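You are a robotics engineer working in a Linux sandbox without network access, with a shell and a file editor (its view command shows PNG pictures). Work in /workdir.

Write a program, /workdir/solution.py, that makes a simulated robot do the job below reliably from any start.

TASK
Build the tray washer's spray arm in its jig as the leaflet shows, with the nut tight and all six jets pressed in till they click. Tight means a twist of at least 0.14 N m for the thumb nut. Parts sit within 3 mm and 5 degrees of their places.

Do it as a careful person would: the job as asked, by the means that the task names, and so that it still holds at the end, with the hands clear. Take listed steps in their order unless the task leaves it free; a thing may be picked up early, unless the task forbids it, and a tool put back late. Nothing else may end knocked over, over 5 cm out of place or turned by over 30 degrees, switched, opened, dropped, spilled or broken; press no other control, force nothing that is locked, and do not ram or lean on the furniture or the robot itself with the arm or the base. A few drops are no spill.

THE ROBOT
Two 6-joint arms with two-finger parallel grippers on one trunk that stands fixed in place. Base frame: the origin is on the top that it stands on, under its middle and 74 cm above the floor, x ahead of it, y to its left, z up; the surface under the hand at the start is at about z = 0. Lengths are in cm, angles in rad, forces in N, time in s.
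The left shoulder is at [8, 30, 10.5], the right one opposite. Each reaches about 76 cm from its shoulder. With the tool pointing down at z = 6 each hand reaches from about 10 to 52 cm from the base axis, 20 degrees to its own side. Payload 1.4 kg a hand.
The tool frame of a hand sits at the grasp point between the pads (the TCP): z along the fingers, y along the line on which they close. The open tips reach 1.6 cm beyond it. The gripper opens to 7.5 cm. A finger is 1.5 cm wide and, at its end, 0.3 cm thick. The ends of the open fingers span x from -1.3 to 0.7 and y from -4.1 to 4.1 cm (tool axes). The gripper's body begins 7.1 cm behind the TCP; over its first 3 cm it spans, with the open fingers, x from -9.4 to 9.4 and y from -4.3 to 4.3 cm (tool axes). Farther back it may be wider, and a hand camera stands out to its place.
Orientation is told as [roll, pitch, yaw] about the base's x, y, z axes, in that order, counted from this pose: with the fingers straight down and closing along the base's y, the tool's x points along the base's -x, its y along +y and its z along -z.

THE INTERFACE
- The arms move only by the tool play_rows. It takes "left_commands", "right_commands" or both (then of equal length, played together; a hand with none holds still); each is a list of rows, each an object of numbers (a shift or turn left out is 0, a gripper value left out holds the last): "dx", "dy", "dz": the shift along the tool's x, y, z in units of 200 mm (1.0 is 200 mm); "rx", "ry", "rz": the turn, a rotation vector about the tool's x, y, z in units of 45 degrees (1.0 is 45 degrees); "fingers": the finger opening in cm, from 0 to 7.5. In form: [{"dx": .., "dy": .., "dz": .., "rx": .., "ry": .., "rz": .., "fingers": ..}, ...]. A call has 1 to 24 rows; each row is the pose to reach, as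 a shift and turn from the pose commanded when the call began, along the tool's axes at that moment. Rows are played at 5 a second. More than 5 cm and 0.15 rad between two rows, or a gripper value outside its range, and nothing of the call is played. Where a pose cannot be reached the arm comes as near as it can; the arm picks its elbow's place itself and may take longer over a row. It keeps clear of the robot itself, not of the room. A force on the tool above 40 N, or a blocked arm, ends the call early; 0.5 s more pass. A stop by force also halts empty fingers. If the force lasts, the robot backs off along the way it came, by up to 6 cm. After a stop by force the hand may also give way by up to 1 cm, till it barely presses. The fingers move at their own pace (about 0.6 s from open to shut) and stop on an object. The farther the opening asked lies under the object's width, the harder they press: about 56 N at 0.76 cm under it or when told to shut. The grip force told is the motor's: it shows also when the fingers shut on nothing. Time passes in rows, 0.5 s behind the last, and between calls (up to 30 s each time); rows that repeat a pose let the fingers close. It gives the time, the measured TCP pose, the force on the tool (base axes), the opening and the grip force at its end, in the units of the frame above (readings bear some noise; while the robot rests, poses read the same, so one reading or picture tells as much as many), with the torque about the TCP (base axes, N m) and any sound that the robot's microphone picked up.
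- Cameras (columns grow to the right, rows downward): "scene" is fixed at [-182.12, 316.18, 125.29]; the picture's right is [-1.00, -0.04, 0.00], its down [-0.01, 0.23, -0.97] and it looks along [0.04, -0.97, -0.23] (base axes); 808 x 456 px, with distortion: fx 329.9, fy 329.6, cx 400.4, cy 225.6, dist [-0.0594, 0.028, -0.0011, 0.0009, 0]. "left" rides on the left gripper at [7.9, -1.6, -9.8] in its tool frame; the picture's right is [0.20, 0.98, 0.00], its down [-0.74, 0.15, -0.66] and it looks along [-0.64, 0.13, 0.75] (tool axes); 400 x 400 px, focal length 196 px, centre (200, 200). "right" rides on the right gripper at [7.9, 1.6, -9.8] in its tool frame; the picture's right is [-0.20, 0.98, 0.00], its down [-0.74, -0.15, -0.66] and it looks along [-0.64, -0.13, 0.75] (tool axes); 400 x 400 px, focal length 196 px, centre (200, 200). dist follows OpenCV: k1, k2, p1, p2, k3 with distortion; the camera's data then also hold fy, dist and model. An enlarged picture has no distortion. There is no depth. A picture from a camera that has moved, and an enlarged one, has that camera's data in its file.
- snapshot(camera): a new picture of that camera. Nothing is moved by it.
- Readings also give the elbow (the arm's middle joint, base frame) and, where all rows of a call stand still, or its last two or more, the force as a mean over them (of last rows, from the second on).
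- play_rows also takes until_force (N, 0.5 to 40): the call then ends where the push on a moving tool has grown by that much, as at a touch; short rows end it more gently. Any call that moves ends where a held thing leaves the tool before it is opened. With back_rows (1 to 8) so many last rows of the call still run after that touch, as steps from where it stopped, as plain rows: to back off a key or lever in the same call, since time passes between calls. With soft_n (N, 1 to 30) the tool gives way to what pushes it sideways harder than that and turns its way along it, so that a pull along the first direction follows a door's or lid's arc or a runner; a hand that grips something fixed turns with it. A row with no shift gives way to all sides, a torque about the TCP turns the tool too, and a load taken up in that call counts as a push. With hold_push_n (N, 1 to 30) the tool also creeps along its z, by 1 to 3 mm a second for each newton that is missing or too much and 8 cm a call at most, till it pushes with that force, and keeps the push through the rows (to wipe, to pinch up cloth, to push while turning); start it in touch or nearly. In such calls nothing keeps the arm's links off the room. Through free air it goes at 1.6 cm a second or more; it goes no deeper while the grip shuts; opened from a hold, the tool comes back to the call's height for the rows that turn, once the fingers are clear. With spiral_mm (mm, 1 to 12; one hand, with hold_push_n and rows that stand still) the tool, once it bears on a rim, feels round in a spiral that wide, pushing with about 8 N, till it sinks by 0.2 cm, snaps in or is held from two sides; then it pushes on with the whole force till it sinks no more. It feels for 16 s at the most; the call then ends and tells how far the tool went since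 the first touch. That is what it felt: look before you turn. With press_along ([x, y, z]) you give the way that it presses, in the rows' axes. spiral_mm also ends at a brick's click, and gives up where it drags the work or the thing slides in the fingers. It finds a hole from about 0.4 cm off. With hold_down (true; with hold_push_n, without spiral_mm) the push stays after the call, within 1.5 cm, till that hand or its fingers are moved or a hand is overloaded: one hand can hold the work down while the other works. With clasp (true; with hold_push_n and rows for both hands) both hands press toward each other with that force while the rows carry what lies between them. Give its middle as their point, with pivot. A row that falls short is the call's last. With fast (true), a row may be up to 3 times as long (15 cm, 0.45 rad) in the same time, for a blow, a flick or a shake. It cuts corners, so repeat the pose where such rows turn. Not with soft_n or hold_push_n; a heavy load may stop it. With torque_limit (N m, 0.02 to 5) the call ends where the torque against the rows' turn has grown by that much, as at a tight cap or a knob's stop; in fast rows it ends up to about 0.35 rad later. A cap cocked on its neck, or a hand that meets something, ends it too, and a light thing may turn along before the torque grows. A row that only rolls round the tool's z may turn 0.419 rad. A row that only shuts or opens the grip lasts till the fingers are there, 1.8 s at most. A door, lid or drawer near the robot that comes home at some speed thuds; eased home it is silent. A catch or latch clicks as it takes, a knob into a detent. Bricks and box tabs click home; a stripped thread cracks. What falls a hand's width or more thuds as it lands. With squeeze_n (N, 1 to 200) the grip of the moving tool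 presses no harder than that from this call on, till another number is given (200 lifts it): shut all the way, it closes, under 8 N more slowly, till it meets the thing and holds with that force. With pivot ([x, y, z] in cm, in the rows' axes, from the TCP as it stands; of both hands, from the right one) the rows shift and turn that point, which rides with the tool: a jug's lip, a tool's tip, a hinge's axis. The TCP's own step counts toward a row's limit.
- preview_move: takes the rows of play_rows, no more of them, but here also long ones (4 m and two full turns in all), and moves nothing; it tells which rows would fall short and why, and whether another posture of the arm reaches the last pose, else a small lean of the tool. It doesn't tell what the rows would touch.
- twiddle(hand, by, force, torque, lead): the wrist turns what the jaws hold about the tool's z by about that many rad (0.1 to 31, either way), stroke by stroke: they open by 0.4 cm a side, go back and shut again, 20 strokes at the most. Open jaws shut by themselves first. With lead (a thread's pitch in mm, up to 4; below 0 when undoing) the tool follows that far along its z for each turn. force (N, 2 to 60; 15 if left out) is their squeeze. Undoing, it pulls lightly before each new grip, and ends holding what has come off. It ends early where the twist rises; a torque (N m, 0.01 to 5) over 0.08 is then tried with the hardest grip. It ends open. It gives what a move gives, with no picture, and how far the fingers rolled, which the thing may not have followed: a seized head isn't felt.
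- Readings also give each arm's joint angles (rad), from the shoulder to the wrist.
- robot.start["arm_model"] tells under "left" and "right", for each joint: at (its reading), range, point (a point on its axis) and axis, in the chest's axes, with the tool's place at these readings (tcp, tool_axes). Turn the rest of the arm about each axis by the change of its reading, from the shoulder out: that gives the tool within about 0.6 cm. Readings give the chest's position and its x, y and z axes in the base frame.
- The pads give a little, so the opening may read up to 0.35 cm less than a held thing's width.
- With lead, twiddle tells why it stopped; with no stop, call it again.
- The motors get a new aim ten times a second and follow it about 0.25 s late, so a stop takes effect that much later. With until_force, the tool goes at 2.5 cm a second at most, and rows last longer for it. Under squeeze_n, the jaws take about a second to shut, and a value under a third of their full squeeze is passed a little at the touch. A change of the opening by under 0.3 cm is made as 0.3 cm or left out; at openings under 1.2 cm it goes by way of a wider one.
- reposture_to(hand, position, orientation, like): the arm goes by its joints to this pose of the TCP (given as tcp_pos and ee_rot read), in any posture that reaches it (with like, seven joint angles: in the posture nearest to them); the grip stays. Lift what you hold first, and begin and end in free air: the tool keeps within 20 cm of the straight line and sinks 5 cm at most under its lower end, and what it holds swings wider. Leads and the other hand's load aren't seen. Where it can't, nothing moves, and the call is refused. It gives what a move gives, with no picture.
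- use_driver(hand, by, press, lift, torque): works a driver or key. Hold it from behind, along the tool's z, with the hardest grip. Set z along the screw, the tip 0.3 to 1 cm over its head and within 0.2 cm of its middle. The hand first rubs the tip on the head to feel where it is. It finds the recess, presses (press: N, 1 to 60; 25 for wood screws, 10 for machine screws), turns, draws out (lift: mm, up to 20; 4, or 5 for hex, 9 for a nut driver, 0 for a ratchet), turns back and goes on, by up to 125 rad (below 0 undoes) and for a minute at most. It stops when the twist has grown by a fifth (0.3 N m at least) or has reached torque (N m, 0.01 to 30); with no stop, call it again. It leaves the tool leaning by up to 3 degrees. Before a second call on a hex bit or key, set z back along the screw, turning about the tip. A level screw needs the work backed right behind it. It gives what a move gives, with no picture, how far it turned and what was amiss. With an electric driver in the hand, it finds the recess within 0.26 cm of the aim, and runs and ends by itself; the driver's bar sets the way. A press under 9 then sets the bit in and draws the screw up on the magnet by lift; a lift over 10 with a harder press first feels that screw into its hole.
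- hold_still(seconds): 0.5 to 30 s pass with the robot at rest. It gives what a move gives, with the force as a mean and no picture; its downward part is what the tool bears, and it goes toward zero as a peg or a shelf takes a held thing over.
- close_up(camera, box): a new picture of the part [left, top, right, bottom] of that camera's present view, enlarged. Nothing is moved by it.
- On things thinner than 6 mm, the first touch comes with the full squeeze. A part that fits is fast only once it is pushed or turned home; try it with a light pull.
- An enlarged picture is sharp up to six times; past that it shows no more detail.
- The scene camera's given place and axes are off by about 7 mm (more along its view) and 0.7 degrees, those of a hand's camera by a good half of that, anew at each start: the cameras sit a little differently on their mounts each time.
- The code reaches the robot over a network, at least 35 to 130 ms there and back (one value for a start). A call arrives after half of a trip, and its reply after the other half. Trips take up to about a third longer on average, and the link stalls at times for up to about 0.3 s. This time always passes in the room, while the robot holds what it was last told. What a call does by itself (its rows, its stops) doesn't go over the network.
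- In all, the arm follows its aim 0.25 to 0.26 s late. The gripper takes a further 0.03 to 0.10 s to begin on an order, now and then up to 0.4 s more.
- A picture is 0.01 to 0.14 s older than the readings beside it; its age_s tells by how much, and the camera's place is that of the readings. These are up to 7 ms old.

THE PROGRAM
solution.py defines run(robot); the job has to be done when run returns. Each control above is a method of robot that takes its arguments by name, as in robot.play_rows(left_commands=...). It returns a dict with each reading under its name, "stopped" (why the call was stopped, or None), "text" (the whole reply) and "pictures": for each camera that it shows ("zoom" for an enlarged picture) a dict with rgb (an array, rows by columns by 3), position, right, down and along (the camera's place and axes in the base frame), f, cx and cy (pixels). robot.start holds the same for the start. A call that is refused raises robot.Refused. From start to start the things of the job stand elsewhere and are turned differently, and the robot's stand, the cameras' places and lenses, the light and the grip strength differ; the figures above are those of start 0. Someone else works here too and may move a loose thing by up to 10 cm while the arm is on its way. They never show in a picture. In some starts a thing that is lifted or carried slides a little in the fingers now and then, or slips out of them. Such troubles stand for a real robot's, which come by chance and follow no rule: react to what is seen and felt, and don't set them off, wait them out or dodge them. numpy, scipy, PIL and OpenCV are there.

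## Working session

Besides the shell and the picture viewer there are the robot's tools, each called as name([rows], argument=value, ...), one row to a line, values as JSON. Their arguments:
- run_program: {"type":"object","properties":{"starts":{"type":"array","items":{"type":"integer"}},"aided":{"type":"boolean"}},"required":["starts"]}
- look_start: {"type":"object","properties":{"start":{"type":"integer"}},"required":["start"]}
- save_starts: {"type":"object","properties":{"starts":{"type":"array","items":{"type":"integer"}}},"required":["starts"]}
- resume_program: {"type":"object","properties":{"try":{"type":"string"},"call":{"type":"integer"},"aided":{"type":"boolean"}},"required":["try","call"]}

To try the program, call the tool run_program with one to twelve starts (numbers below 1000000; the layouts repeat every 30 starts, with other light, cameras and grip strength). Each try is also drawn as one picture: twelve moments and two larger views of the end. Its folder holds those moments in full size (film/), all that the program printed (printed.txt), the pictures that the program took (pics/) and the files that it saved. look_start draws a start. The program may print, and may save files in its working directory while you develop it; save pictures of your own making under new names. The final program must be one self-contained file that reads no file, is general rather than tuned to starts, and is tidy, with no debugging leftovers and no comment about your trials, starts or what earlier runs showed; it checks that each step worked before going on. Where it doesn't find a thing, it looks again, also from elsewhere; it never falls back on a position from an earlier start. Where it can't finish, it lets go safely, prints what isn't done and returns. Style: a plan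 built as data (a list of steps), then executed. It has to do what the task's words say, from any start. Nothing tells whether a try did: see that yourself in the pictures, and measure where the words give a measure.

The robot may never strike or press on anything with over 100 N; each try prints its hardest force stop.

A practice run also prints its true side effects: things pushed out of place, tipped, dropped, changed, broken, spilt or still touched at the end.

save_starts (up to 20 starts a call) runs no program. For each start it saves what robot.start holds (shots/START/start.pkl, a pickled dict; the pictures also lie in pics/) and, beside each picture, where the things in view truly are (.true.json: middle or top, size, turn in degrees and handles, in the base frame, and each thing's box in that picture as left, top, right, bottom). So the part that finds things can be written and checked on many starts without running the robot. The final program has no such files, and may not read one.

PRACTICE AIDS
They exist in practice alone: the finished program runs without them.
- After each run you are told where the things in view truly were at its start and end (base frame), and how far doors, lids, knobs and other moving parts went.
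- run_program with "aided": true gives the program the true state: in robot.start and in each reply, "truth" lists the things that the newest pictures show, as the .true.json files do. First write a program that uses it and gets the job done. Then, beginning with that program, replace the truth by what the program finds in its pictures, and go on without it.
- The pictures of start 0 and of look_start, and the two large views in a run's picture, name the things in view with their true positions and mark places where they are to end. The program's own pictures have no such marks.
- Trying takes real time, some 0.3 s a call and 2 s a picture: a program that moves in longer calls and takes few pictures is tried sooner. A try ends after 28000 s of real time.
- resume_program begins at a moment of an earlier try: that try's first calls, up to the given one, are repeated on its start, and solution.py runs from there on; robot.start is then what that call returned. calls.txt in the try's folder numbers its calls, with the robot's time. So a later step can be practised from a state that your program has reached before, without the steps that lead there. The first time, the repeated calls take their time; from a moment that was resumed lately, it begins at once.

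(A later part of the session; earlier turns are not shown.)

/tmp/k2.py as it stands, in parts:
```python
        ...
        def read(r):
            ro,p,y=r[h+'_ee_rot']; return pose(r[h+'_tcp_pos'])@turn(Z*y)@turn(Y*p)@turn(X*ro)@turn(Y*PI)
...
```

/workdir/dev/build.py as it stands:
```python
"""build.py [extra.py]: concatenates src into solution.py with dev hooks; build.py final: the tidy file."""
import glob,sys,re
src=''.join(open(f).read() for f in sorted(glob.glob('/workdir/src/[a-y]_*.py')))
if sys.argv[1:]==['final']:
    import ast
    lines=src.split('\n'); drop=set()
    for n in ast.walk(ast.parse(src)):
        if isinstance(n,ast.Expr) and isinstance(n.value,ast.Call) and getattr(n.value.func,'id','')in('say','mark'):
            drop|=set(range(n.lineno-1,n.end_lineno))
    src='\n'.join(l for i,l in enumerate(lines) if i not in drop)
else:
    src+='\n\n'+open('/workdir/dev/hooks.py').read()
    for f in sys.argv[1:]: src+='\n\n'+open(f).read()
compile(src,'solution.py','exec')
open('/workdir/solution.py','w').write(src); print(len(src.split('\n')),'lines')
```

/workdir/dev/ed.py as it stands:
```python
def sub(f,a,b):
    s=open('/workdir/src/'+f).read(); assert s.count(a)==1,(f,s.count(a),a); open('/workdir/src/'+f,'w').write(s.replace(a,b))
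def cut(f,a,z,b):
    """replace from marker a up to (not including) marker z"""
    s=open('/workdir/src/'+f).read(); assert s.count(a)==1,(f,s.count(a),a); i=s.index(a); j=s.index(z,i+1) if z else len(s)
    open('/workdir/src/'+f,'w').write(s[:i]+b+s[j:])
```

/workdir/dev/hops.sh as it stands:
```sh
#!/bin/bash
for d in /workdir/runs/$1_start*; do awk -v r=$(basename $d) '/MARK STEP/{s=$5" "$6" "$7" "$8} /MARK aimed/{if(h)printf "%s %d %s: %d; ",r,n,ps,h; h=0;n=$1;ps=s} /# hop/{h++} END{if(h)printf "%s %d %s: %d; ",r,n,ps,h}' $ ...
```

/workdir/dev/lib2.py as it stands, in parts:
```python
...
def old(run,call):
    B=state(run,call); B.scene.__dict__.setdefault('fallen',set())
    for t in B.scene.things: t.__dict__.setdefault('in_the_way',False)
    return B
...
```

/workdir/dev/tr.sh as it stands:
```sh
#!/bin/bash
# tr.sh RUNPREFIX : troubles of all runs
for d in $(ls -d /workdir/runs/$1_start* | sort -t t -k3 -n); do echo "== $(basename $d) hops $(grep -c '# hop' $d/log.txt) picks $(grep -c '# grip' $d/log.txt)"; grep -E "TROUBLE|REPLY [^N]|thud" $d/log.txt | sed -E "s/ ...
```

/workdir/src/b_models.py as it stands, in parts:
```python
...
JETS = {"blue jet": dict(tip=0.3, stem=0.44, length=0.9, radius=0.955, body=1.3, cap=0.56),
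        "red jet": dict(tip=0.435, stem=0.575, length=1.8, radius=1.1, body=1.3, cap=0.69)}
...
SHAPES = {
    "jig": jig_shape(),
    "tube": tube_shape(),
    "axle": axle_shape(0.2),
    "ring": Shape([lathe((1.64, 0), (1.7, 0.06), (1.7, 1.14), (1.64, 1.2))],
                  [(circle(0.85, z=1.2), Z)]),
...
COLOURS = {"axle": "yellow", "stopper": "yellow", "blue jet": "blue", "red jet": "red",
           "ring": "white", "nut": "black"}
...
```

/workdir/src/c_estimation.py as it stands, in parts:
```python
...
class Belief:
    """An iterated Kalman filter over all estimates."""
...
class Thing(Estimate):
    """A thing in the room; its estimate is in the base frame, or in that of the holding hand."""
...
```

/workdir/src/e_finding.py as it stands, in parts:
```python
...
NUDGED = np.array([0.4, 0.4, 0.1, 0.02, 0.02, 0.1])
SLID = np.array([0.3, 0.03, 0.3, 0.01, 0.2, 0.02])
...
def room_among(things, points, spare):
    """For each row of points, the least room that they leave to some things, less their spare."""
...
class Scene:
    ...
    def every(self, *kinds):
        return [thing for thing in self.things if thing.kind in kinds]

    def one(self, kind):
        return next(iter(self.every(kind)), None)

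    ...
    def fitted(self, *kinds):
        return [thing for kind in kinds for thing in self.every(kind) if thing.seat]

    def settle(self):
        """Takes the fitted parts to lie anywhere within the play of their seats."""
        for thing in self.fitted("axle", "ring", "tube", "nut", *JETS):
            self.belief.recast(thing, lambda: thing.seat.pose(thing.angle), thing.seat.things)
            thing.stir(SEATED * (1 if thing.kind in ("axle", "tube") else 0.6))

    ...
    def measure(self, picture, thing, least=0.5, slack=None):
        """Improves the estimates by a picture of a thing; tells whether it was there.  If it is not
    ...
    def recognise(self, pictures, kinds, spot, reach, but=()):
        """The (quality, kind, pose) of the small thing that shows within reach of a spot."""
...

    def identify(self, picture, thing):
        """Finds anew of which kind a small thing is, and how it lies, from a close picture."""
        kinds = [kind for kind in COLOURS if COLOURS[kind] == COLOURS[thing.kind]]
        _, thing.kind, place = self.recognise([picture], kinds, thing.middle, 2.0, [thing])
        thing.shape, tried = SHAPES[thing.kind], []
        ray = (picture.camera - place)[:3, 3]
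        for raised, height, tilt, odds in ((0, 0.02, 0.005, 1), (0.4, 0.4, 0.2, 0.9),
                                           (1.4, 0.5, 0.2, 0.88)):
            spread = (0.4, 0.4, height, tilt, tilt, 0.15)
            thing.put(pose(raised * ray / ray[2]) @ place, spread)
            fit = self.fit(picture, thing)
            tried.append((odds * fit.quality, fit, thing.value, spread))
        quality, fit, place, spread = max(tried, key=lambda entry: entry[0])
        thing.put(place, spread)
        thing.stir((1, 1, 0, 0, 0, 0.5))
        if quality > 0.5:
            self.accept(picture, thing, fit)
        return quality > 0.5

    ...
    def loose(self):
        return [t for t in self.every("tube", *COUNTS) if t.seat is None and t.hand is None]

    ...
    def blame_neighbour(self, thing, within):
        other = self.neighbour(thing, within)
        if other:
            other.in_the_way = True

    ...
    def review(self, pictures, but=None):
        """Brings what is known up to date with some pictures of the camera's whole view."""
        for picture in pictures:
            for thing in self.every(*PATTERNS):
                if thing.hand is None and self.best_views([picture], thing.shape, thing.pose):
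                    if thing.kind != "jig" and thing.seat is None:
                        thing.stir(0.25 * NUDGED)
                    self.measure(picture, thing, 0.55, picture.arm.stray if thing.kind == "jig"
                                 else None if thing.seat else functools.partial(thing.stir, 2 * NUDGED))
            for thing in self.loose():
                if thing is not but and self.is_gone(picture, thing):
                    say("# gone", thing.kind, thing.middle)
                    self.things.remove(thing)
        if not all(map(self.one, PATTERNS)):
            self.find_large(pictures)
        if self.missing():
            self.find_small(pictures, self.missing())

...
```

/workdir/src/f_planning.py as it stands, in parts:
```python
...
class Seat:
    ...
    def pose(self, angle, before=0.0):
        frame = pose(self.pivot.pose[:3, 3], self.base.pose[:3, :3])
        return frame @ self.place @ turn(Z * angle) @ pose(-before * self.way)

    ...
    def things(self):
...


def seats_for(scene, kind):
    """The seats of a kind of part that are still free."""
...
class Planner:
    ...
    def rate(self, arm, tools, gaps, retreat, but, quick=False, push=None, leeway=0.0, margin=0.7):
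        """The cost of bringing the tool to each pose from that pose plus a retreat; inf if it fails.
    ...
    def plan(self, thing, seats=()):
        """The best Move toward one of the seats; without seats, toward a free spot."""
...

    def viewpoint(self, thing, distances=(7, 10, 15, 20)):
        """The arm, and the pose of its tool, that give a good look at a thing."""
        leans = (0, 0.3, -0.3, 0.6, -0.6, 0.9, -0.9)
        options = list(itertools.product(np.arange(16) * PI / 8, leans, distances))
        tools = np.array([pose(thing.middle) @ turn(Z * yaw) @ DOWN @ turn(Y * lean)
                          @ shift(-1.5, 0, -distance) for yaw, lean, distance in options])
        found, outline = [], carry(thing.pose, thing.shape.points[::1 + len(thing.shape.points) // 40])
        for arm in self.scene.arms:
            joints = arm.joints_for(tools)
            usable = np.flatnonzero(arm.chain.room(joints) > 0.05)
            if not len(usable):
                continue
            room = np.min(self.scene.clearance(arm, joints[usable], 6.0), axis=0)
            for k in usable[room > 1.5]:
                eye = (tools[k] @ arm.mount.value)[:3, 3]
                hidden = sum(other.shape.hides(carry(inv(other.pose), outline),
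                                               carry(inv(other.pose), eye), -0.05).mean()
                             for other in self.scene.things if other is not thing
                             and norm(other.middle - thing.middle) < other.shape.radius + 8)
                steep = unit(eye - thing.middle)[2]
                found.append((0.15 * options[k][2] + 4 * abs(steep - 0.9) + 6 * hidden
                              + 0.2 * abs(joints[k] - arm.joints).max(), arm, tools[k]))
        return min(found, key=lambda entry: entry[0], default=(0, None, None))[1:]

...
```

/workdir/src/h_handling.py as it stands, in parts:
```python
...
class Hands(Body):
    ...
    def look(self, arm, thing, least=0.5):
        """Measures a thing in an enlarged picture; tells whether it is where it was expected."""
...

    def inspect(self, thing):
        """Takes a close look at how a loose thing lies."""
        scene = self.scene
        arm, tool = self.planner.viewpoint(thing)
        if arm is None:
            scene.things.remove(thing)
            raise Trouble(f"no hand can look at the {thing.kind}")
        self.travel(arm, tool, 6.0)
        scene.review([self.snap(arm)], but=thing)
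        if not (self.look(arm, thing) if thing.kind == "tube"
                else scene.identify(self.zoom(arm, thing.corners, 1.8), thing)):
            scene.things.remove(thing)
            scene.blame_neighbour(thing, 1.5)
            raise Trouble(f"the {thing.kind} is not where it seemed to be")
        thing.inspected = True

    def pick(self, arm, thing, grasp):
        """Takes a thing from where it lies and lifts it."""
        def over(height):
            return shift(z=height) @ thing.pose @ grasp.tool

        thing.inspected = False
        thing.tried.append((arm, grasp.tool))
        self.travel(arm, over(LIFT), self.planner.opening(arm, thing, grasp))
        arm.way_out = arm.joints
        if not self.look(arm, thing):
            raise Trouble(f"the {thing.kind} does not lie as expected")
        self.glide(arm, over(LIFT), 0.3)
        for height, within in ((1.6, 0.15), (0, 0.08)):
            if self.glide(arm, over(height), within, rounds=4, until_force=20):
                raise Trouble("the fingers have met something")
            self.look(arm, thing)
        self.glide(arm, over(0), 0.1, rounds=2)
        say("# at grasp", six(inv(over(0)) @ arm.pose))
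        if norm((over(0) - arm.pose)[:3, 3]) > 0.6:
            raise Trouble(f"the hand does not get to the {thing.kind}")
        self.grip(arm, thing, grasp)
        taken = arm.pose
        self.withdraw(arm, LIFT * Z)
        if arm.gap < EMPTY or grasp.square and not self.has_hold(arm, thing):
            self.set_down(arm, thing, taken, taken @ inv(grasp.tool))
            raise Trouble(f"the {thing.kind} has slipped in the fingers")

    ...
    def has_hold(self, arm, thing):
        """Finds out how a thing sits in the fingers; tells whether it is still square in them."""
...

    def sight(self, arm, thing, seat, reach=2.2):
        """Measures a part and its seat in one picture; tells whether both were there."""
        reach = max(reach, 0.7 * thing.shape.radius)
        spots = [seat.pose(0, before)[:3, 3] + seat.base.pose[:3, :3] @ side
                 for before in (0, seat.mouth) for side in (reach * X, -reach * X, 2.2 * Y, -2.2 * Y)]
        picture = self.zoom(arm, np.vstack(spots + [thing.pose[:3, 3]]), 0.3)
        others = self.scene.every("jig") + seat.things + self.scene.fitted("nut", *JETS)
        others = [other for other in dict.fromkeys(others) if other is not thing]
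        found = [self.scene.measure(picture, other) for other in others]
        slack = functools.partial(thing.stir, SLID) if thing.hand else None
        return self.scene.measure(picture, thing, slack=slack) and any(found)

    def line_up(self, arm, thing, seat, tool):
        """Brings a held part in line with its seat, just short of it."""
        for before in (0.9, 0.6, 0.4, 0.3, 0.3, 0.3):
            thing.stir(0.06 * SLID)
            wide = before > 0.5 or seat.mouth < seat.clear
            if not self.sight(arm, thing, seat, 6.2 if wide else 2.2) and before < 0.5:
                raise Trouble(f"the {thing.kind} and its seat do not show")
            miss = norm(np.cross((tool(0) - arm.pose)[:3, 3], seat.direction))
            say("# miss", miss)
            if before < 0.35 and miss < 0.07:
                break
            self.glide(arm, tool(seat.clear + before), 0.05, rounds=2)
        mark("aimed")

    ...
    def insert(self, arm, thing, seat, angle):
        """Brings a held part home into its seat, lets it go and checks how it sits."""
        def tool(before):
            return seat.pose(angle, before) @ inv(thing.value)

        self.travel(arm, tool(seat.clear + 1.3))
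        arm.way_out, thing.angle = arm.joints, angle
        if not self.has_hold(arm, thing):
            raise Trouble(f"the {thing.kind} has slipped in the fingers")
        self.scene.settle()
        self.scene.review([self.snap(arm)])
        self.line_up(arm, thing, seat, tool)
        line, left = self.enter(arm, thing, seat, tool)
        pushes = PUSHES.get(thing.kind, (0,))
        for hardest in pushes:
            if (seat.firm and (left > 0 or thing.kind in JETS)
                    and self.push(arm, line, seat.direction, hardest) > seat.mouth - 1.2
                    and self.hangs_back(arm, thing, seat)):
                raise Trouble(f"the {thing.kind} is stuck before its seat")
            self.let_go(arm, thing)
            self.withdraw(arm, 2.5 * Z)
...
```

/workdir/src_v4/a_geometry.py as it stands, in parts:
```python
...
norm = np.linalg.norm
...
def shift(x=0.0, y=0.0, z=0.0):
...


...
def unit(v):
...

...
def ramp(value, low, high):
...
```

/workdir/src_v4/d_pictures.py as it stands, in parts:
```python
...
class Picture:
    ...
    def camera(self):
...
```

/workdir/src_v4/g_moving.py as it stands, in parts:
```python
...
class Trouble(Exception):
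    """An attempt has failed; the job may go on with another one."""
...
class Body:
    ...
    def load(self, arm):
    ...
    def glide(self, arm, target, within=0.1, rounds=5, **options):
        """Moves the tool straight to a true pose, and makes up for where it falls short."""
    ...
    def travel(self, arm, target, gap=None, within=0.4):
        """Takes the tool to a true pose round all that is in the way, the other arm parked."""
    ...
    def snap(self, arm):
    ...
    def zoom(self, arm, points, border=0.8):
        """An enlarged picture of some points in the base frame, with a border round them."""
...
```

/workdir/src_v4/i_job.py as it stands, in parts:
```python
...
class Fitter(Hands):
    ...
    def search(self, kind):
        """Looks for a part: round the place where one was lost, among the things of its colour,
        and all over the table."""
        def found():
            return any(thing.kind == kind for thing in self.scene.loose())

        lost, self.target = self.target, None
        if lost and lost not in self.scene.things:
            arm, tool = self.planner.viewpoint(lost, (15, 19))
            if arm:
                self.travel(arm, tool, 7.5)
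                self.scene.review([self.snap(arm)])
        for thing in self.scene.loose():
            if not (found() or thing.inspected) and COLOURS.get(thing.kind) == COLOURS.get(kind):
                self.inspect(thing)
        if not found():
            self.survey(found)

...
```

```bash
cd /workdir && cat > /tmp/e2.py <<'E'
exec(open('/workdir/dev/ed.py').read())
cut('e_finding.py','''                    if thing.kind != "jig" and thing.seat is None:''','''            for thing in self.loose():
                if thing is not but''','''                    self.measure(picture, thing, 0.55, picture.arm.stray if thing.kind == "jig" or thing.seat
                                 else functools.partial(thing.stir, 2 * NUDGED))
''')
# second look
sub('e_finding.py','''    def identify(self, picture, thing):
        """Finds anew of which kind a small thing is, and how it lies, from a close picture."""
        kinds = [kind for kind in COLOURS if COLOURS[kind] == COLOURS[thing.kind]]
        _, thing.kind, place = self.recognise([picture], kinds, thing.middle, 2.0, [thing])
        thing.shape, tried = SHAPES[thing.kind], []
''','''    def identify(self, pictures, thing):
        """Finds anew of which kind a small thing is, and how it lies, from close pictures."""
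        kinds = [kind for kind in COLOURS if COLOURS[kind] == COLOURS[thing.kind]]
        _, thing.kind, place = self.recognise(pictures, kinds, thing.middle, 2.0, [thing])
        picture, thing.shape, tried = pictures[0], SHAPES[thing.kind], []
''')
cut('h_handling.py','    def inspect(self, thing):','    def pick(','''    def inspect(self, thing):
        """Takes a close look at how a loose thing lies; if it may have toppled, from two sides."""
        scene, pictures = self.scene, []
        for _ in range(2):
            arm, tool = self.planner.viewpoint(thing, [picture.camera[:3, 3] for picture in pictures])
            if arm is None:
                scene.things.remove(thing)
                raise Trouble(f"no hand can look at the {thing.kind}")
            self.travel(arm, tool, 6.0)
            scene.review([self.snap(arm)], but=thing)
            if thing.kind == "tube":
                found = self.look(arm, thing)
            else:
                pictures.insert(0, self.zoom(arm, thing.corners, 1.8))
                found = scene.identify(pictures, thing)
            if not found or thing.rest == 0 and thing.kind not in scene.fallen:
                break
        if not found:
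            scene.things.remove(thing)
            scene.blame_neighbour(thing, 1.5)
            raise Trouble(f"the {thing.kind} is not where it seemed to be")
        thing.inspected = True

''')
sub('f_planning.py','''    def viewpoint(self, thing, distances=(7, 10, 15, 20)):
        """The arm, and the pose of its tool, that give a good look at a thing."""
''','''    def viewpoint(self, thing, earlier=(), distances=(7, 10, 15, 20)):
        """The arm, and the pose of its tool, that give a good look at a thing, and another than
        from some earlier places."""
''')
sub('f_planning.py','''                steep = unit(eye - thing.middle)[2]
                found.append((0.15 * options[k][2] + 4 * abs(steep - 0.9) + 6 * hidden
''','''                ray = unit(eye - thing.middle)
                alike = sum(ramp(ray @ unit(place - thing.middle), 0.7, 1) for place in earlier)
                found.append((0.15 * options[k][2] + 4 * abs(ray[2] - 0.9) + 6 * hidden + 5 * alike
''')
sub('i_job.py','self.planner.viewpoint(lost, (15, 19))','self.planner.viewpoint(lost, distances=(15, 19))')
# peek
cut('h_handling.py','    def sight(self','    def line_up(','''    def sight(self, arm, thing, seat, reach=2.2, slack=None):
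        """Measures a part and its seat in one picture; tells whether both were there."""
        reach = max(reach, 0.7 * thing.shape.radius)
        spots = [seat.pose(0, before)[:3, 3] + seat.base.pose[:3, :3] @ side
                 for before in (0, seat.mouth) for side in (reach * X, -reach * X, 2.2 * Y, -2.2 * Y)]
        picture = self.zoom(arm, np.vstack(spots + [thing.pose[:3, 3]]), 0.3)
        others = self.scene.every("jig") + seat.things + self.scene.fitted("nut", "stopper", *JETS)
        found = [self.scene.measure(picture, other, slack=slack if other is seat.base else None)
                 for other in dict.fromkeys(others) if other is not thing]
        slack = functools.partial(thing.stir, SLID) if thing.hand else None
        return self.scene.measure(picture, thing, slack=slack) and any(found)

    def approach(self, arm, thing, seat, tool):
        """Carries a held part to its seat; a jet stops first where it does not hide its hole."""
        stops = [tool(seat.clear + 1.3)]
        if thing.kind in JETS:
            back = unit((stops[0] @ arm.mount.value)[:3, 1] * (1, 1, 0))
            aside = np.array([pose(way * back + 1.3 * Z) @ stops[0] for way in (3.0, 2.0)])
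            stops = [*aside[np.isfinite(self.planner.rate(arm, aside, arm.gap, Z, [thing]))], *stops]
        self.travel(arm, stops[0])
        arm.way_out = arm.joints
        if not self.has_hold(arm, thing):
            raise Trouble(f"the {thing.kind} has slipped in the fingers")
        self.scene.settle()
        self.scene.review([self.snap(arm)])
        if len(stops) > 1:
            self.sight(arm, thing, seat, 4.0, arm.stray)
            self.glide(arm, tool(seat.clear + 1.3), 0.2, rounds=2)
            arm.way_out = arm.joints

''')
cut('h_handling.py','''        self.travel(arm, tool(seat.clear + 1.3))
        arm.way_out, thing.angle''','''        self.line_up(arm, thing, seat, tool)
        line, left''','''        thing.angle = angle
        self.approach(arm, thing, seat, tool)
''')
E
python /tmp/e2.py && cat > /tmp/g1.py <<'E'
exec(open('/workdir/dev/lib2.py').read())
# guard model against the probe data
B=old('035_start3',95); S=B.scene
S.guards=[Thing(Belief(),"guard",shift(*a.foot[:2,3]),0.0) for a in S.arms]
P,y,rows,(p,o,s)=pickle.load(open('/tmp/P.pkl','rb')); n=len(p)
near=np.linalg.norm(P[...,:2],axis=-1).min(1)>8.5
d=room_among(S.guards,P[near][:,:n][:,::3],np.where(o[::3,1],2.0,1.0)); y=y[near]
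print([(lo,int(y[(d>=lo)&(d<lo+.5)].sum()),int(((d>=lo)&(d<lo+.5)).sum())) for lo in np.arange(-2,3,.5)])
say=print
ax=S.one('axle'); print(ax.middle)
for sb in (0,1,3):
    ax.setbacks=sb; t=time.time(); m=B.planner.plan(ax,seats_for(S,'axle')); print(m.cost,m.arm and m.arm.name,m.grasp and (ax.pose@m.grasp.tool)[:3],m.spot,time.time()-t)
E
python /tmp/g1.py
```

```text
[(np.float64(-2.0), 31, 31), (np.float64(-1.5), 85, 85), (np.float64(-1.0), 59, 80), (np.float64(-0.5), 33, 72), (np.float64(0.0), 18, 92), (np.float64(0.5), 14, 109), (np.float64(1.0), 9, 96), (np.float64(1.5), 0, 86), (np.float64(2.0), 1, 84), (np.float64(2.5), 0, 59)]
[ 11.43 -20.04   3.4 ]
# plan axle 0 [ 11.43 -20.04   3.4 ] home 0.0 direct 1.126423904216169
1.126423904216169 right [[ -0.89  -0.26  -0.38  11.69]
 [ -0.24   0.97  -0.1  -19.98]
 [  0.39   0.    -0.92   4.16]] None 0.37093687057495117
# plan axle 0 [ 11.43 -20.04   3.4 ] home 0.0 direct 1.126423904216169
1.126423904216169 right [[ -0.89  -0.26  -0.38  11.69]
 [ -0.24   0.97  -0.1  -19.98]
 [  0.39   0.    -0.92   4.16]] None 0.33118343353271484
# plan axle 0 [ 11.43 -20.04   3.4 ] home 0.0 direct 1.126423904216169
1.126423904216169 right [[ -0.89  -0.26  -0.38  11.69]
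 [ -0.24   0.97  -0.1  -19.98]
 [  0.39   0.    -0.92   4.16]] None 0.342395544052124
```

```bash
cd /workdir && python dev/build.py && python -c "import ast;ast.parse(open('solution.py').read())" && wc -l solution.py && rm -rf src_v5 && cp -r src src_v5 && df -h /workdir | tail -1 && du -sh runs
```

```text
2475 lines
2474 solution.py
/dev/vda        252G  6.3G   75G   8% /
4.7G	runs
```

run_program(starts=[3,36,33,37,39,40,41,42,43,44,45,47], aided=true)

```text
start 3: the program ran to its end; ended at 1564 s after 1212 calls; force stops 0; side effects: none; picture: runs/037_start3/film.png
truly, at the start (base frame, cm): spray tube middle [20.4, 23.7, 1.3], turned -149.0 degrees; end stopper middle [72.1, 27.6, 1.0], turned 78.0 degrees; blue jet middle [40.4, 42.7, 1.0], turned 30.0 degrees; blue jet middle [61.5, 33.4, 1.0], turned -97.0 degrees; blue jet middle [43.5, 20.6, 2.2], turned -99.0 degrees; blue jet middle [66.7, 23.4, 1.0], turned -4.0 degrees; red jet middle [42.9, 36.9, 1.1], turned 63.0 degrees; jet holder middle [54.8, 37.1, 1.2], turned -135.0 degrees; leaflet middle [60.1, -7.4, 13.3], turned -135.0 degrees
truly, at the end (base frame, cm): brass axle middle [36.4, 11.7, 4.6], turned -135.0 degrees; bearing ring middle [36.4, 11.6, 3.2], turned 169.0 degrees; spray tube middle [36.5, 11.7, 5.1], turned 45.0 degrees; end stopper middle [24.2, -0.4, 5.1], turned -135.0 degrees; thumb nut middle [36.4, 11.7, 7.3], turned -45.0 degrees; blue jet middle [40.4, 15.6, 6.9], turned 83.0 degrees; blue jet middle [43.9, 19.1, 6.9], turned 94.0 degrees; blue jet middle [32.6, 7.8, 6.9], turned -67.0 degrees; red jet middle [48.0, 23.1, 6.5], turned 97.0 degrees; red jet middle [24.9, 0.3, 6.4], turned -40.0 degrees; jet holder middle [54.8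, 37.1, 1.2], turned -135.0 degrees
The spray arm is built.

start 36: the program ran to its end; ended at 1321 s after 1084 calls; force stops 0; side effects: none; picture: runs/037_start36/film.png
truly, at the start (base frame, cm): bearing ring middle [45.4, -44.2, 0.6], turned 113.0 degrees; spray tube middle [23.2, -22.8, 1.3], turned -71.0 degrees; end stopper middle [51.8, 29.1, 1.0], turned -17.0 degrees; thumb nut middle [41.4, -28.3, 0.8], turned 26.0 degrees; blue jet middle [34.1, -15.2, 2.1], turned -132.0 degrees; red jet middle [45.6, -8.5, 1.1], turned -79.0 degrees; red jet middle [37.7, 20.6, 1.1], turned 177.0 degrees; jet holder middle [27.5, 20.0, 1.2], turned -90.0 degrees; leaflet middle [61.2, -11.2, 13.3], turned -86.0 degrees
truly, at the end (base frame, cm): spray tube middle [32.5, -11.1, 5.1], turned 90.0 degrees; end stopper middle [32.4, -28.3, 5.1], turned -90.0 degrees; red jet middle [32.4, -27.3, 6.4], turned -124.0 degrees; red jet middle [32.5, 5.1, 6.4], turned -179.0 degrees; jet holder middle [27.5, 20.0, 1.2], turned -90.0 degrees
The spray arm is built.

start 33: the program ran to its end; ended at 1461 s after 1168 calls; force stops 0; side effects: none; picture: runs/037_start33/film.png
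truly, at the start (base frame, cm): spray tube middle [20.4, 23.7, 1.3], turned -149.0 degrees; end stopper middle [72.1, 27.6, 1.0], turned 78.0 degrees; blue jet middle [40.4, 42.7, 1.0], turned 30.0 degrees; blue jet middle [61.5, 33.4, 1.0], turned -97.0 degrees; blue jet middle [43.5, 20.6, 2.2], turned -99.0 degrees; blue jet middle [66.7, 23.4, 1.0], turned -4.0 degrees; red jet middle [42.9, 36.9, 1.1], turned 63.0 degrees; jet holder middle [54.8, 37.1, 1.2], turned -135.0 degrees; leaflet middle [60.1, -7.4, 13.3], turned -135.0 degrees
truly, at the end (base frame, cm): brass axle middle [36.4, 11.6, 4.6], turned -135.0 degrees; bearing ring middle [36.4, 11.6, 3.2], turned -12.0 degrees; spray tube middle [36.4, 11.7, 5.1], turned 45.0 degrees; end stopper middle [48.6, 23.9, 5.1], turned 45.0 degrees; thumb nut middle [36.4, 11.6, 7.3], turned 93.0 degrees; blue jet middle [40.3, 15.6, 6.9], turned 112.0 degrees; blue jet middle [32.5, 7.8, 6.9], turned 180.0 degrees; blue jet middle [43.8, 19.1, 6.9], turned 105.0 degrees; blue jet middle [29.0, 4.3, 6.9], turned 150.0 degrees; red jet middle [47.9, 23.1, 6.4], turned 111.0 degrees; jet holder middle [54.8, 37.1, 1.2], turned -135.0 degrees
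The spray arm is built.

start 37: the program ran to its end; ended at 1494 s after 1148 calls; force stops 0; side effects: none; picture: runs/037_start37/film.png
truly, at the start (base frame, cm): bearing ring middle [40.4, -42.9, 0.6], turned -9.0 degrees; spray tube middle [21.7, -8.4, 1.3], turned -90.0 degrees; end stopper middle [48.6, -35.5, 1.0], turned 52.0 degrees; blue jet middle [35.0, 37.1, 1.0], turned -170.0 degrees; blue jet middle [46.5, 20.4, 1.0], turned 148.0 degrees; red jet middle [38.0, 24.2, 1.1], turned 135.0 degrees; jet holder middle [27.5, 25.0, 1.2], turned -90.0 degrees; leaflet middle [53.9, -8.5, 13.3], turned -88.0 degrees
truly, at the end (base frame, cm): spray tube middle [32.5, -6.1, 5.1], turned -90.0 degrees; end stopper middle [32.5, -23.3, 5.1], turned -89.0 degrees; red jet middle [32.5, -22.3, 6.4], turned 128.0 degrees; jet holder middle [27.5, 25.0, 1.2], turned -90.0 degrees
The spray arm is built.

start 39: the program ran to its end; ended at 1439 s after 1141 calls; force stops 0; side effects: none; picture: runs/037_start39/film.png
truly, at the start (base frame, cm): bearing ring middle [48.9, -15.5, 0.6], turned -132.0 degrees; spray tube middle [20.2, 17.0, 1.3], turned -96.0 degrees; end stopper middle [43.2, 42.6, 1.0], turned -128.0 degrees; blue jet middle [41.1, 26.6, 1.0], turned -94.0 degrees; blue jet middle [41.7, 54.9, 1.0], turned -56.0 degrees; red jet middle [41.5, 49.8, 1.1], turned 16.0 degrees; leaflet middle [57.7, 14.3, 13.3], turned -102.0 degrees; jet holder middle [26.0, 49.5, 1.2], turned -94.0 degrees
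truly, at the end (base frame, cm): brass axle middle [32.5, 18.9, 4.6], turned 90.0 degrees; bearing ring middle [32.5, 18.9, 3.2], turned -82.0 degrees; spray tube middle [32.5, 18.9, 5.1], turned -90.0 degrees; end stopper middle [32.6, 36.1, 5.1], turned 90.0 degrees; thumb nut middle [32.5, 18.9, 7.3], turned 114.0 degrees; blue jet middle [32.5, 13.4, 6.9], turned -124.0 degrees; blue jet middle [32.5, 8.4, 6.9], turned -158.0 degrees; blue jet middle [32.5, 29.4, 6.9], turned 100.0 degrees; blue jet middle [32.5, 24.4, 6.9], turned -160.0 degrees; red jet middle [32.6, 35.1, 6.4], turned 52.0 degrees; jet holder middle [26.0, 49.5, 1.2], turned -94.0 degrees
The spray arm is built.

start 40: the program ran to its end; ended at 4436 s after 3879 calls; force stops 2, the hardest at 46 N; side effects: none; picture: runs/037_start40/film.png
truly, at the start (base frame, cm): brass axle middle [41.0, -43.3, 3.4], turned 73.0 degrees; spray tube middle [18.2, -11.6, 1.3], turned -90.0 degrees; thumb nut middle [36.8, -21.4, 0.8], turned -9.0 degrees; blue jet middle [36.7, 20.3, 1.0], turned 135.0 degrees; jet holder middle [22.5, 20.0, 1.2], turned -90.0 degrees; leaflet middle [53.2, -10.6, 13.3], turned -87.0 degrees
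truly, at the end (base frame, cm): brass axle middle [28.5, -9.5, 5.6], turned 95.0 degrees; bearing ring middle [28.6, -9.5, 4.2], turned -2.0 degrees; spray tube middle [28.6, -9.5, 6.2], turned -85.0 degrees; end stopper middle [30.1, -26.6, 6.7], turned -85.0 degrees; thumb nut middle [28.5, -9.5, 8.3], turned 141.0 degrees; blue jet middle [29.5, -19.8, 8.3], turned -85.0 degrees; blue jet middle [28.1, -3.9, 7.7], turned 98.0 degrees; blue jet middle [16.3, -1.7, 1.0], turned -150.0 degrees; red jet middle [36.7, -7.0, 1.1], turned -1.0 degrees; jet holder middle [22.5, 20.0, 1.2], turned -90.0 degrees
Stopped, as the blue jet and its seat do not show. Not done: press a blue jet in; press a red jet in; press a red jet in; take the hands clear

start 41: the program ran to its end; ended at 1560 s after 1192 calls; force stops 0; side effects: none; picture: runs/037_start41/film.png
truly, at the start (base frame, cm): spray tube middle [22.4, 26.0, 1.3], turned 31.0 degrees; end stopper middle [33.4, -24.2, 1.0], turned 27.0 degrees; blue jet middle [68.1, 28.0, 1.0], turned 27.0 degrees; blue jet middle [48.0, 46.3, 1.0], turned -30.0 degrees; red jet middle [45.8, 9.0, 1.1], turned 117.0 degrees; red jet middle [65.4, 35.4, 1.1], turned 176.0 degrees; jet holder middle [54.8, 37.1, 1.2], turned -135.0 degrees; leaflet middle [63.9, 0.1, 13.3], turned -141.0 degrees
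truly, at the end (base frame, cm): brass axle middle [36.4, 11.6, 4.6], turned 135.0 degrees; bearing ring middle [36.4, 11.7, 3.2], turned -102.0 degrees; spray tube middle [36.4, 11.7, 5.1], turned -135.0 degrees; end stopper middle [48.6, 23.8, 5.1], turned 45.0 degrees; thumb nut middle [36.4, 11.6, 7.3], turned 170.0 degrees; blue jet middle [40.3, 15.5, 6.9], turned -172.0 degrees; blue jet middle [28.9, 4.3, 6.9], turned 144.0 degrees; blue jet middle [43.8, 19.1, 6.9], turned 112.0 degrees; blue jet middle [32.5, 7.8, 6.9], turned 151.0 degrees; red jet middle [47.8, 23.1, 6.4], turned 119.0 degrees; jet holder middle [54.8, 37.1, 1.2], turned -135.0 degrees
The spray arm is built.

start 42: the program ran to its end; ended at 1268 s after 1026 calls; force stops 0; side effects: none; picture: runs/037_start42/film.png
truly, at the start (base frame, cm): brass axle middle [29.8, -32.8, 3.4], turned 147.0 degrees; bearing ring middle [43.4, -28.2, 0.6], turned 62.0 degrees; spray tube middle [22.6, 4.5, 1.3], turned -90.0 degrees; end stopper middle [6.2, 6.5, 1.0], turned 87.0 degrees; end stopper middle [10.5, -12.2, 1.0], turned 148.0 degrees; thumb nut middle [16.7, -18.3, 0.8], turned 95.0 degrees; blue jet middle [35.0, 22.7, 0.9], turned -82.0 degrees; blue jet middle [12.7, -6.2, 1.0], turned -92.0 degrees; blue jet middle [13.2, 5.7, 1.0], turned 11.0 degrees; blue jet middle [35.0, 8.8, 2.2], turned 99.0 degrees; red jet middle [42.8, -5.4, 1.1], turned 26.0 degrees; red jet middle [47.7, 38.1, 1.1], turned 79.0 degrees; jet holder middle [32.3, 31.0, 1.2], turned -82.0 degrees; leaflet middle [60.3, -5.0, 13.3], turned -98.0 degrees
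truly, at the end (base frame, cm): brass axle middle [32.5, -1.1, 4.6], turned -180.0 degrees; bearing ring middle [32.5, -1.1, 3.2], turned 102.0 degrees; spray tube middle [32.5, -1.1, 5.1], turned -90.0 degrees; end stopper middle [32.5, 16.1, 5.1], turned 90.0 degrees; end stopper middle [32.4, -18.3, 5.1], turned -90.0 degrees; thumb nut middle [32.5, -1.1, 7.3], turned 10.0 degrees; blue jet middle [32.5, -6.6, 6.9], turned -152.0 degrees; blue jet middle [32.4, -11.6, 6.9], turned 157.0 degrees; blue jet middle [32.5, 4.4, 6.9], turned -168.0 degrees; blue jet middle [32.5, 9.4, 6.9], turned -129.0 degrees; red jet middle [32.4, -17.3, 6.4], turned -81.0 degrees; red jet middle [32.5, 15.1, 6.4], turned 82.0 degrees; jet holder middle [32.3, 31.0, 1.2], turned -82.0 degrees
The spray arm is built.

start 43: the program ran to its end; ended at 1951 s after 2008 calls; force stops 0; side effects: none; picture: runs/037_start43/film.png
truly, at the start (base frame, cm): brass axle middle [34.1, -35.5, 3.4], turned -12.0 degrees; spray tube middle [18.6, -8.2, 1.3], turned -93.0 degrees; thumb nut middle [45.0, -41.7, 0.8], turned 24.0 degrees; blue jet middle [39.0, 14.7, 1.0], turned -110.0 degrees; blue jet middle [46.1, 18.3, 1.0], turned 40.0 degrees; red jet middle [38.7, 9.3, 1.1], turned 179.0 degrees; red jet middle [45.6, 27.1, 1.1], turned -110.0 degrees; jet holder middle [27.5, 20.0, 1.2], turned -90.0 degrees; leaflet middle [59.0, -11.3, 13.3], turned -91.0 degrees
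truly, at the end (base frame, cm): brass axle middle [32.5, -11.0, 4.6], turned 0.0 degrees; bearing ring middle [32.5, -10.9, 3.2], turned 50.0 degrees; spray tube middle [19.1, -12.4, 1.3], turned -91.0 degrees; end stopper middle [43.7, 2.5, 1.0], turned 7.0 degrees; thumb nut middle [45.0, -41.7, 0.8], turned 24.0 degrees; blue jet middle [39.0, 14.7, 1.0], turned -110.0 degrees; blue jet middle [19.8, 19.7, 1.0], turned 134.0 degrees; blue jet middle [30.8, 34.4, 1.0], turned -151.0 degrees; red jet middle [38.7, 9.3, 1.1], turned 179.0 degrees; red jet middle [45.6, 27.1, 1.1], turned -110.0 degrees; jet holder middle [27.5, 20.0, 1.2], turned -90.0 degrees
Stopped, as the tube does not go in. Not done: lay the spray tube over the axle; put the thumb nut on; tighten the thumb nut; push an end stopper in; push an end stopper in; press a blue jet in; press a blue jet in; press a blue jet in; press a blue jet in; press a red jet in; press a red jet in; take the hands clear

start 44: the program ran to its end; ended at 1369 s after 1025 calls; force stops 0; side effects: none; picture: runs/037_start44/film.png
truly, at the start (base frame, cm): bearing ring middle [46.8, -33.3, 0.6], turned 6.0 degrees; spray tube middle [15.4, -20.2, 1.3], turned 88.0 degrees; end stopper middle [36.6, -42.7, 1.0], turned -62.0 degrees; thumb nut middle [40.0, -13.5, 0.8], turned -169.0 degrees; blue jet middle [42.6, 22.2, 1.0], turned 70.0 degrees; blue jet middle [36.8, 21.7, 1.0], turned 10.0 degrees; jet holder middle [27.5, 20.0, 1.2], turned -90.0 degrees; leaflet middle [56.5, -3.7, 13.3], turned -80.0 degrees
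truly, at the end (base frame, cm): brass axle middle [32.5, -11.0, 4.6], turned 0.0 degrees; bearing ring middle [32.5, -10.9, 3.2], turned -113.0 degrees; spray tube middle [32.5, -10.9, 5.1], turned 90.0 degrees; end stopper middle [32.5, -28.2, 5.1], turned -90.0 degrees; thumb nut middle [32.5, -11.0, 7.3], turned -92.0 degrees; blue jet middle [32.5, -16.4, 6.9], turned -172.0 degrees; blue jet middle [32.5, -21.4, 7.0], turned -180.0 degrees; blue jet middle [32.6, -5.4, 6.9], turned -149.0 degrees; blue jet middle [32.6, -0.4, 6.9], turned 177.0 degrees; red jet middle [32.5, -27.1, 6.4], turned -96.0 degrees; jet holder middle [27.5, 20.0, 1.2], turned -90.0 degrees
The spray arm is built.

start 45: the program ran to its end; ended at 1500 s after 1171 calls; force stops 0; side effects: none; picture: runs/037_start45/film.png
truly, at the start (base frame, cm): spray tube middle [40.6, -0.5, 1.3], turned 86.0 degrees; thumb nut middle [36.3, -34.1, 0.8], turned 68.0 degrees; red jet middle [43.9, 28.2, 1.1], turned 95.0 degrees; jet holder middle [27.5, 40.0, 1.2], turned -90.0 degrees; leaflet middle [60.2, 13.2, 13.3], turned -93.0 degrees
truly, at the end (base frame, cm): brass axle middle [32.5, 9.0, 4.6], turned 180.0 degrees; bearing ring middle [32.6, 9.0, 3.2], turned -171.0 degrees; spray tube middle [32.5, 9.0, 5.1], turned 90.0 degrees; end stopper middle [32.6, 26.2, 5.1], turned 90.0 degrees; thumb nut middle [32.5, 9.0, 7.3], turned 96.0 degrees; blue jet middle [32.6, 19.5, 6.9], turned -133.0 degrees; blue jet middle [32.5, 14.5, 6.9], turned 36.0 degrees; red jet middle [32.6, 25.2, 6.4], turned 91.0 degrees; jet holder middle [27.5, 40.0, 1.2], turned -90.0 degrees
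The spray arm is built.

start 47: the program ran to its end; ended at 1275 s after 1052 calls; force stops 0; side effects: none; picture: runs/037_start47/film.png
truly, at the start (base frame, cm): brass axle middle [46.8, -34.7, 3.4], turned -110.0 degrees; spray tube middle [25.6, -8.4, 1.3], turned 95.0 degrees; end stopper middle [43.3, 26.6, 1.0], turned 98.0 degrees; thumb nut middle [26.0, -41.7, 0.8], turned -76.0 degrees; blue jet middle [28.2, 38.0, 1.0], turned 47.0 degrees; blue jet middle [45.0, -8.0, 1.0], turned -53.0 degrees; blue jet middle [43.4, 19.7, 1.0], turned -112.0 degrees; red jet middle [37.9, 21.2, 1.1], turned -130.0 degrees; jet holder middle [27.5, 25.0, 1.2], turned -90.0 degrees; leaflet middle [61.9, -1.6, 13.3], turned -89.0 degrees
truly, at the end (base frame, cm): brass axle middle [32.5, -6.0, 4.6], turned -90.0 degrees; bearing ring middle [32.5, -5.9, 3.2], turned 14.0 degrees; spray tube middle [32.5, -5.9, 5.1], turned 90.0 degrees; end stopper middle [32.5, 11.3, 5.1], turned 90.0 degrees; thumb nut middle [32.5, -6.0, 7.3], turned 79.0 degrees; blue jet middle [32.5, -0.4, 6.9], turned 44.0 degrees; blue jet middle [32.5, 4.6, 6.9], turned -152.0 degrees; red jet middle [32.5, 10.3, 6.5], turned 68.0 degrees; jet holder middle [27.5, 25.0, 1.2], turned -90.0 degrees
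The spray arm is built.
```

```bash
cd /workdir && dev/tr.sh 037 14; dev/hops.sh 037
```

```text
== 037_start3 hops 2 picks 20
181 set the axle into the jig's pocket 'the axle does not sit as it should'
== 037_start33 hops 0 picks 19
119 set the axle into the jig's pocket 'the hand does not get to the axle'
535 REPLY stopped in row 2 (right hand): the arm was blocked; the commanded pose is now the measured one []
810 press a blue jet in 'the hand does not get to the blue jet'
== 037_start36 hops 0 picks 19
== 037_start37 hops 1 picks 18
495 REPLY stopped in row 2 (right hand): the arm was blocked; the commanded pose is now the measured one []
830 press a blue jet in 'the fingers have missed the blue jet'
839 press a blue jet in 'the blue jet is not where it seemed to be'
868 press a blue jet in 'no hand can take the blue jet' x3
== 037_start39 hops 1 picks 19
133 put the bearing ring over the axle ValueError('cannot convert float NaN to integer' x2
151 put the bearing ring over the axle 'the ring does not lie as expected'
155 put the bearing ring over the axle 'the ring is not where it seemed to be'
== 037_start40 hops 77 picks 23
768 press a blue jet in 'the blue jet is wedged in its seat'
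784 press a blue jet in 'the blue jet and its seat do not show'
1487 press a blue jet in 'the blue jet does not go in' x2
2290 REPLY stopped in row 1 (left hand): the force on the tool passed its limit at 46 N (the readings are from after the stop); th
2319 press a blue jet in 'the blue jet is stuck before its seat'
2809 press a blue jet in 'the blue jet does not go in'
3063 REPLY stopped in row 1 (left hand): the force on the tool passed its limit at 43 N (the readings are from after the stop); th
3090 press a blue jet in 'the blue jet is stuck before its seat'
3219 press a blue jet in 'the blue jet is wedged in its seat' x2
3462 press a blue jet in 'the blue jet is stuck before its seat'
3539 REPLY stopped in row 2 (left hand): the arm was blocked; the commanded pose is now the measured one []
3736 press a blue jet in 'the blue jet does not sit as it should'
3864 press a blue jet in 'the blue jet and its seat do not show'
== 037_start41 hops 0 picks 21
59 clear the jig 'the nut is not where it seemed to be' x2
569 REPLY stopped in row 2 (right hand): the arm was blocked; the commanded pose is now the measured one []
== 037_start42 hops 0 picks 18
== 037_start43 hops 141 picks 9
212 REPLY stopped in row 7 (right hand): the held thing left the tool; the commanded pose is now the measured one []
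212 lay the spray tube over the axle 'the arm was stopped on its way'
341 lay the spray tube over the axle 'the tube does not go in' x10
== 037_start44 hops 0 picks 17
443 push an end stopper in 'the stopper does not lie as expected'
446 push an end stopper in 'the stopper is not where it seemed to be'
== 037_start45 hops 0 picks 21
308 put the thumb nut on 'the nut is not where it seemed to be'
== 037_start47 hops 0 picks 17
506 REPLY stopped in row 1 (right hand): the arm was blocked; the commanded pose is now the measured one []
037_start3 138 set the axle into: 2; 037_start37 142 put the bearing ring: 1; 037_start39 315 put the thumb nut: 1; 037_start40 578 press a blue jet: 6; 037_start40 1033 press a blue jet: 15; 037_start40 1507 press a blue jet: 15; 037_start40 2014 press a blue jet: 8; 037_start40 2341 press a blue jet: 15; 037_start40 2861 press a blue jet: 6; 037_start40 3110 press a blue jet: 3; 037_start40 3321 press a blue jet: 2; 037_start40 3524 press a blue jet: 7; 037_start43 275 lay the spray tube: 6; 037_start43 358 lay the spray tube: 15; 037_start43 558 lay the spray tube: 15; 037_start43 719 lay the spray tube: 15; 037_start43 925 lay the spray tube: 15; 037_start43 1099 lay the spray tube: 15; 037_start43 1302 lay the spray tube: 15; 037_start43 1473 lay the spray tube: 15; 037_start43 1669 lay the spray tube: 15; 037_start43 1844 lay the spray tube: 15; 
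```

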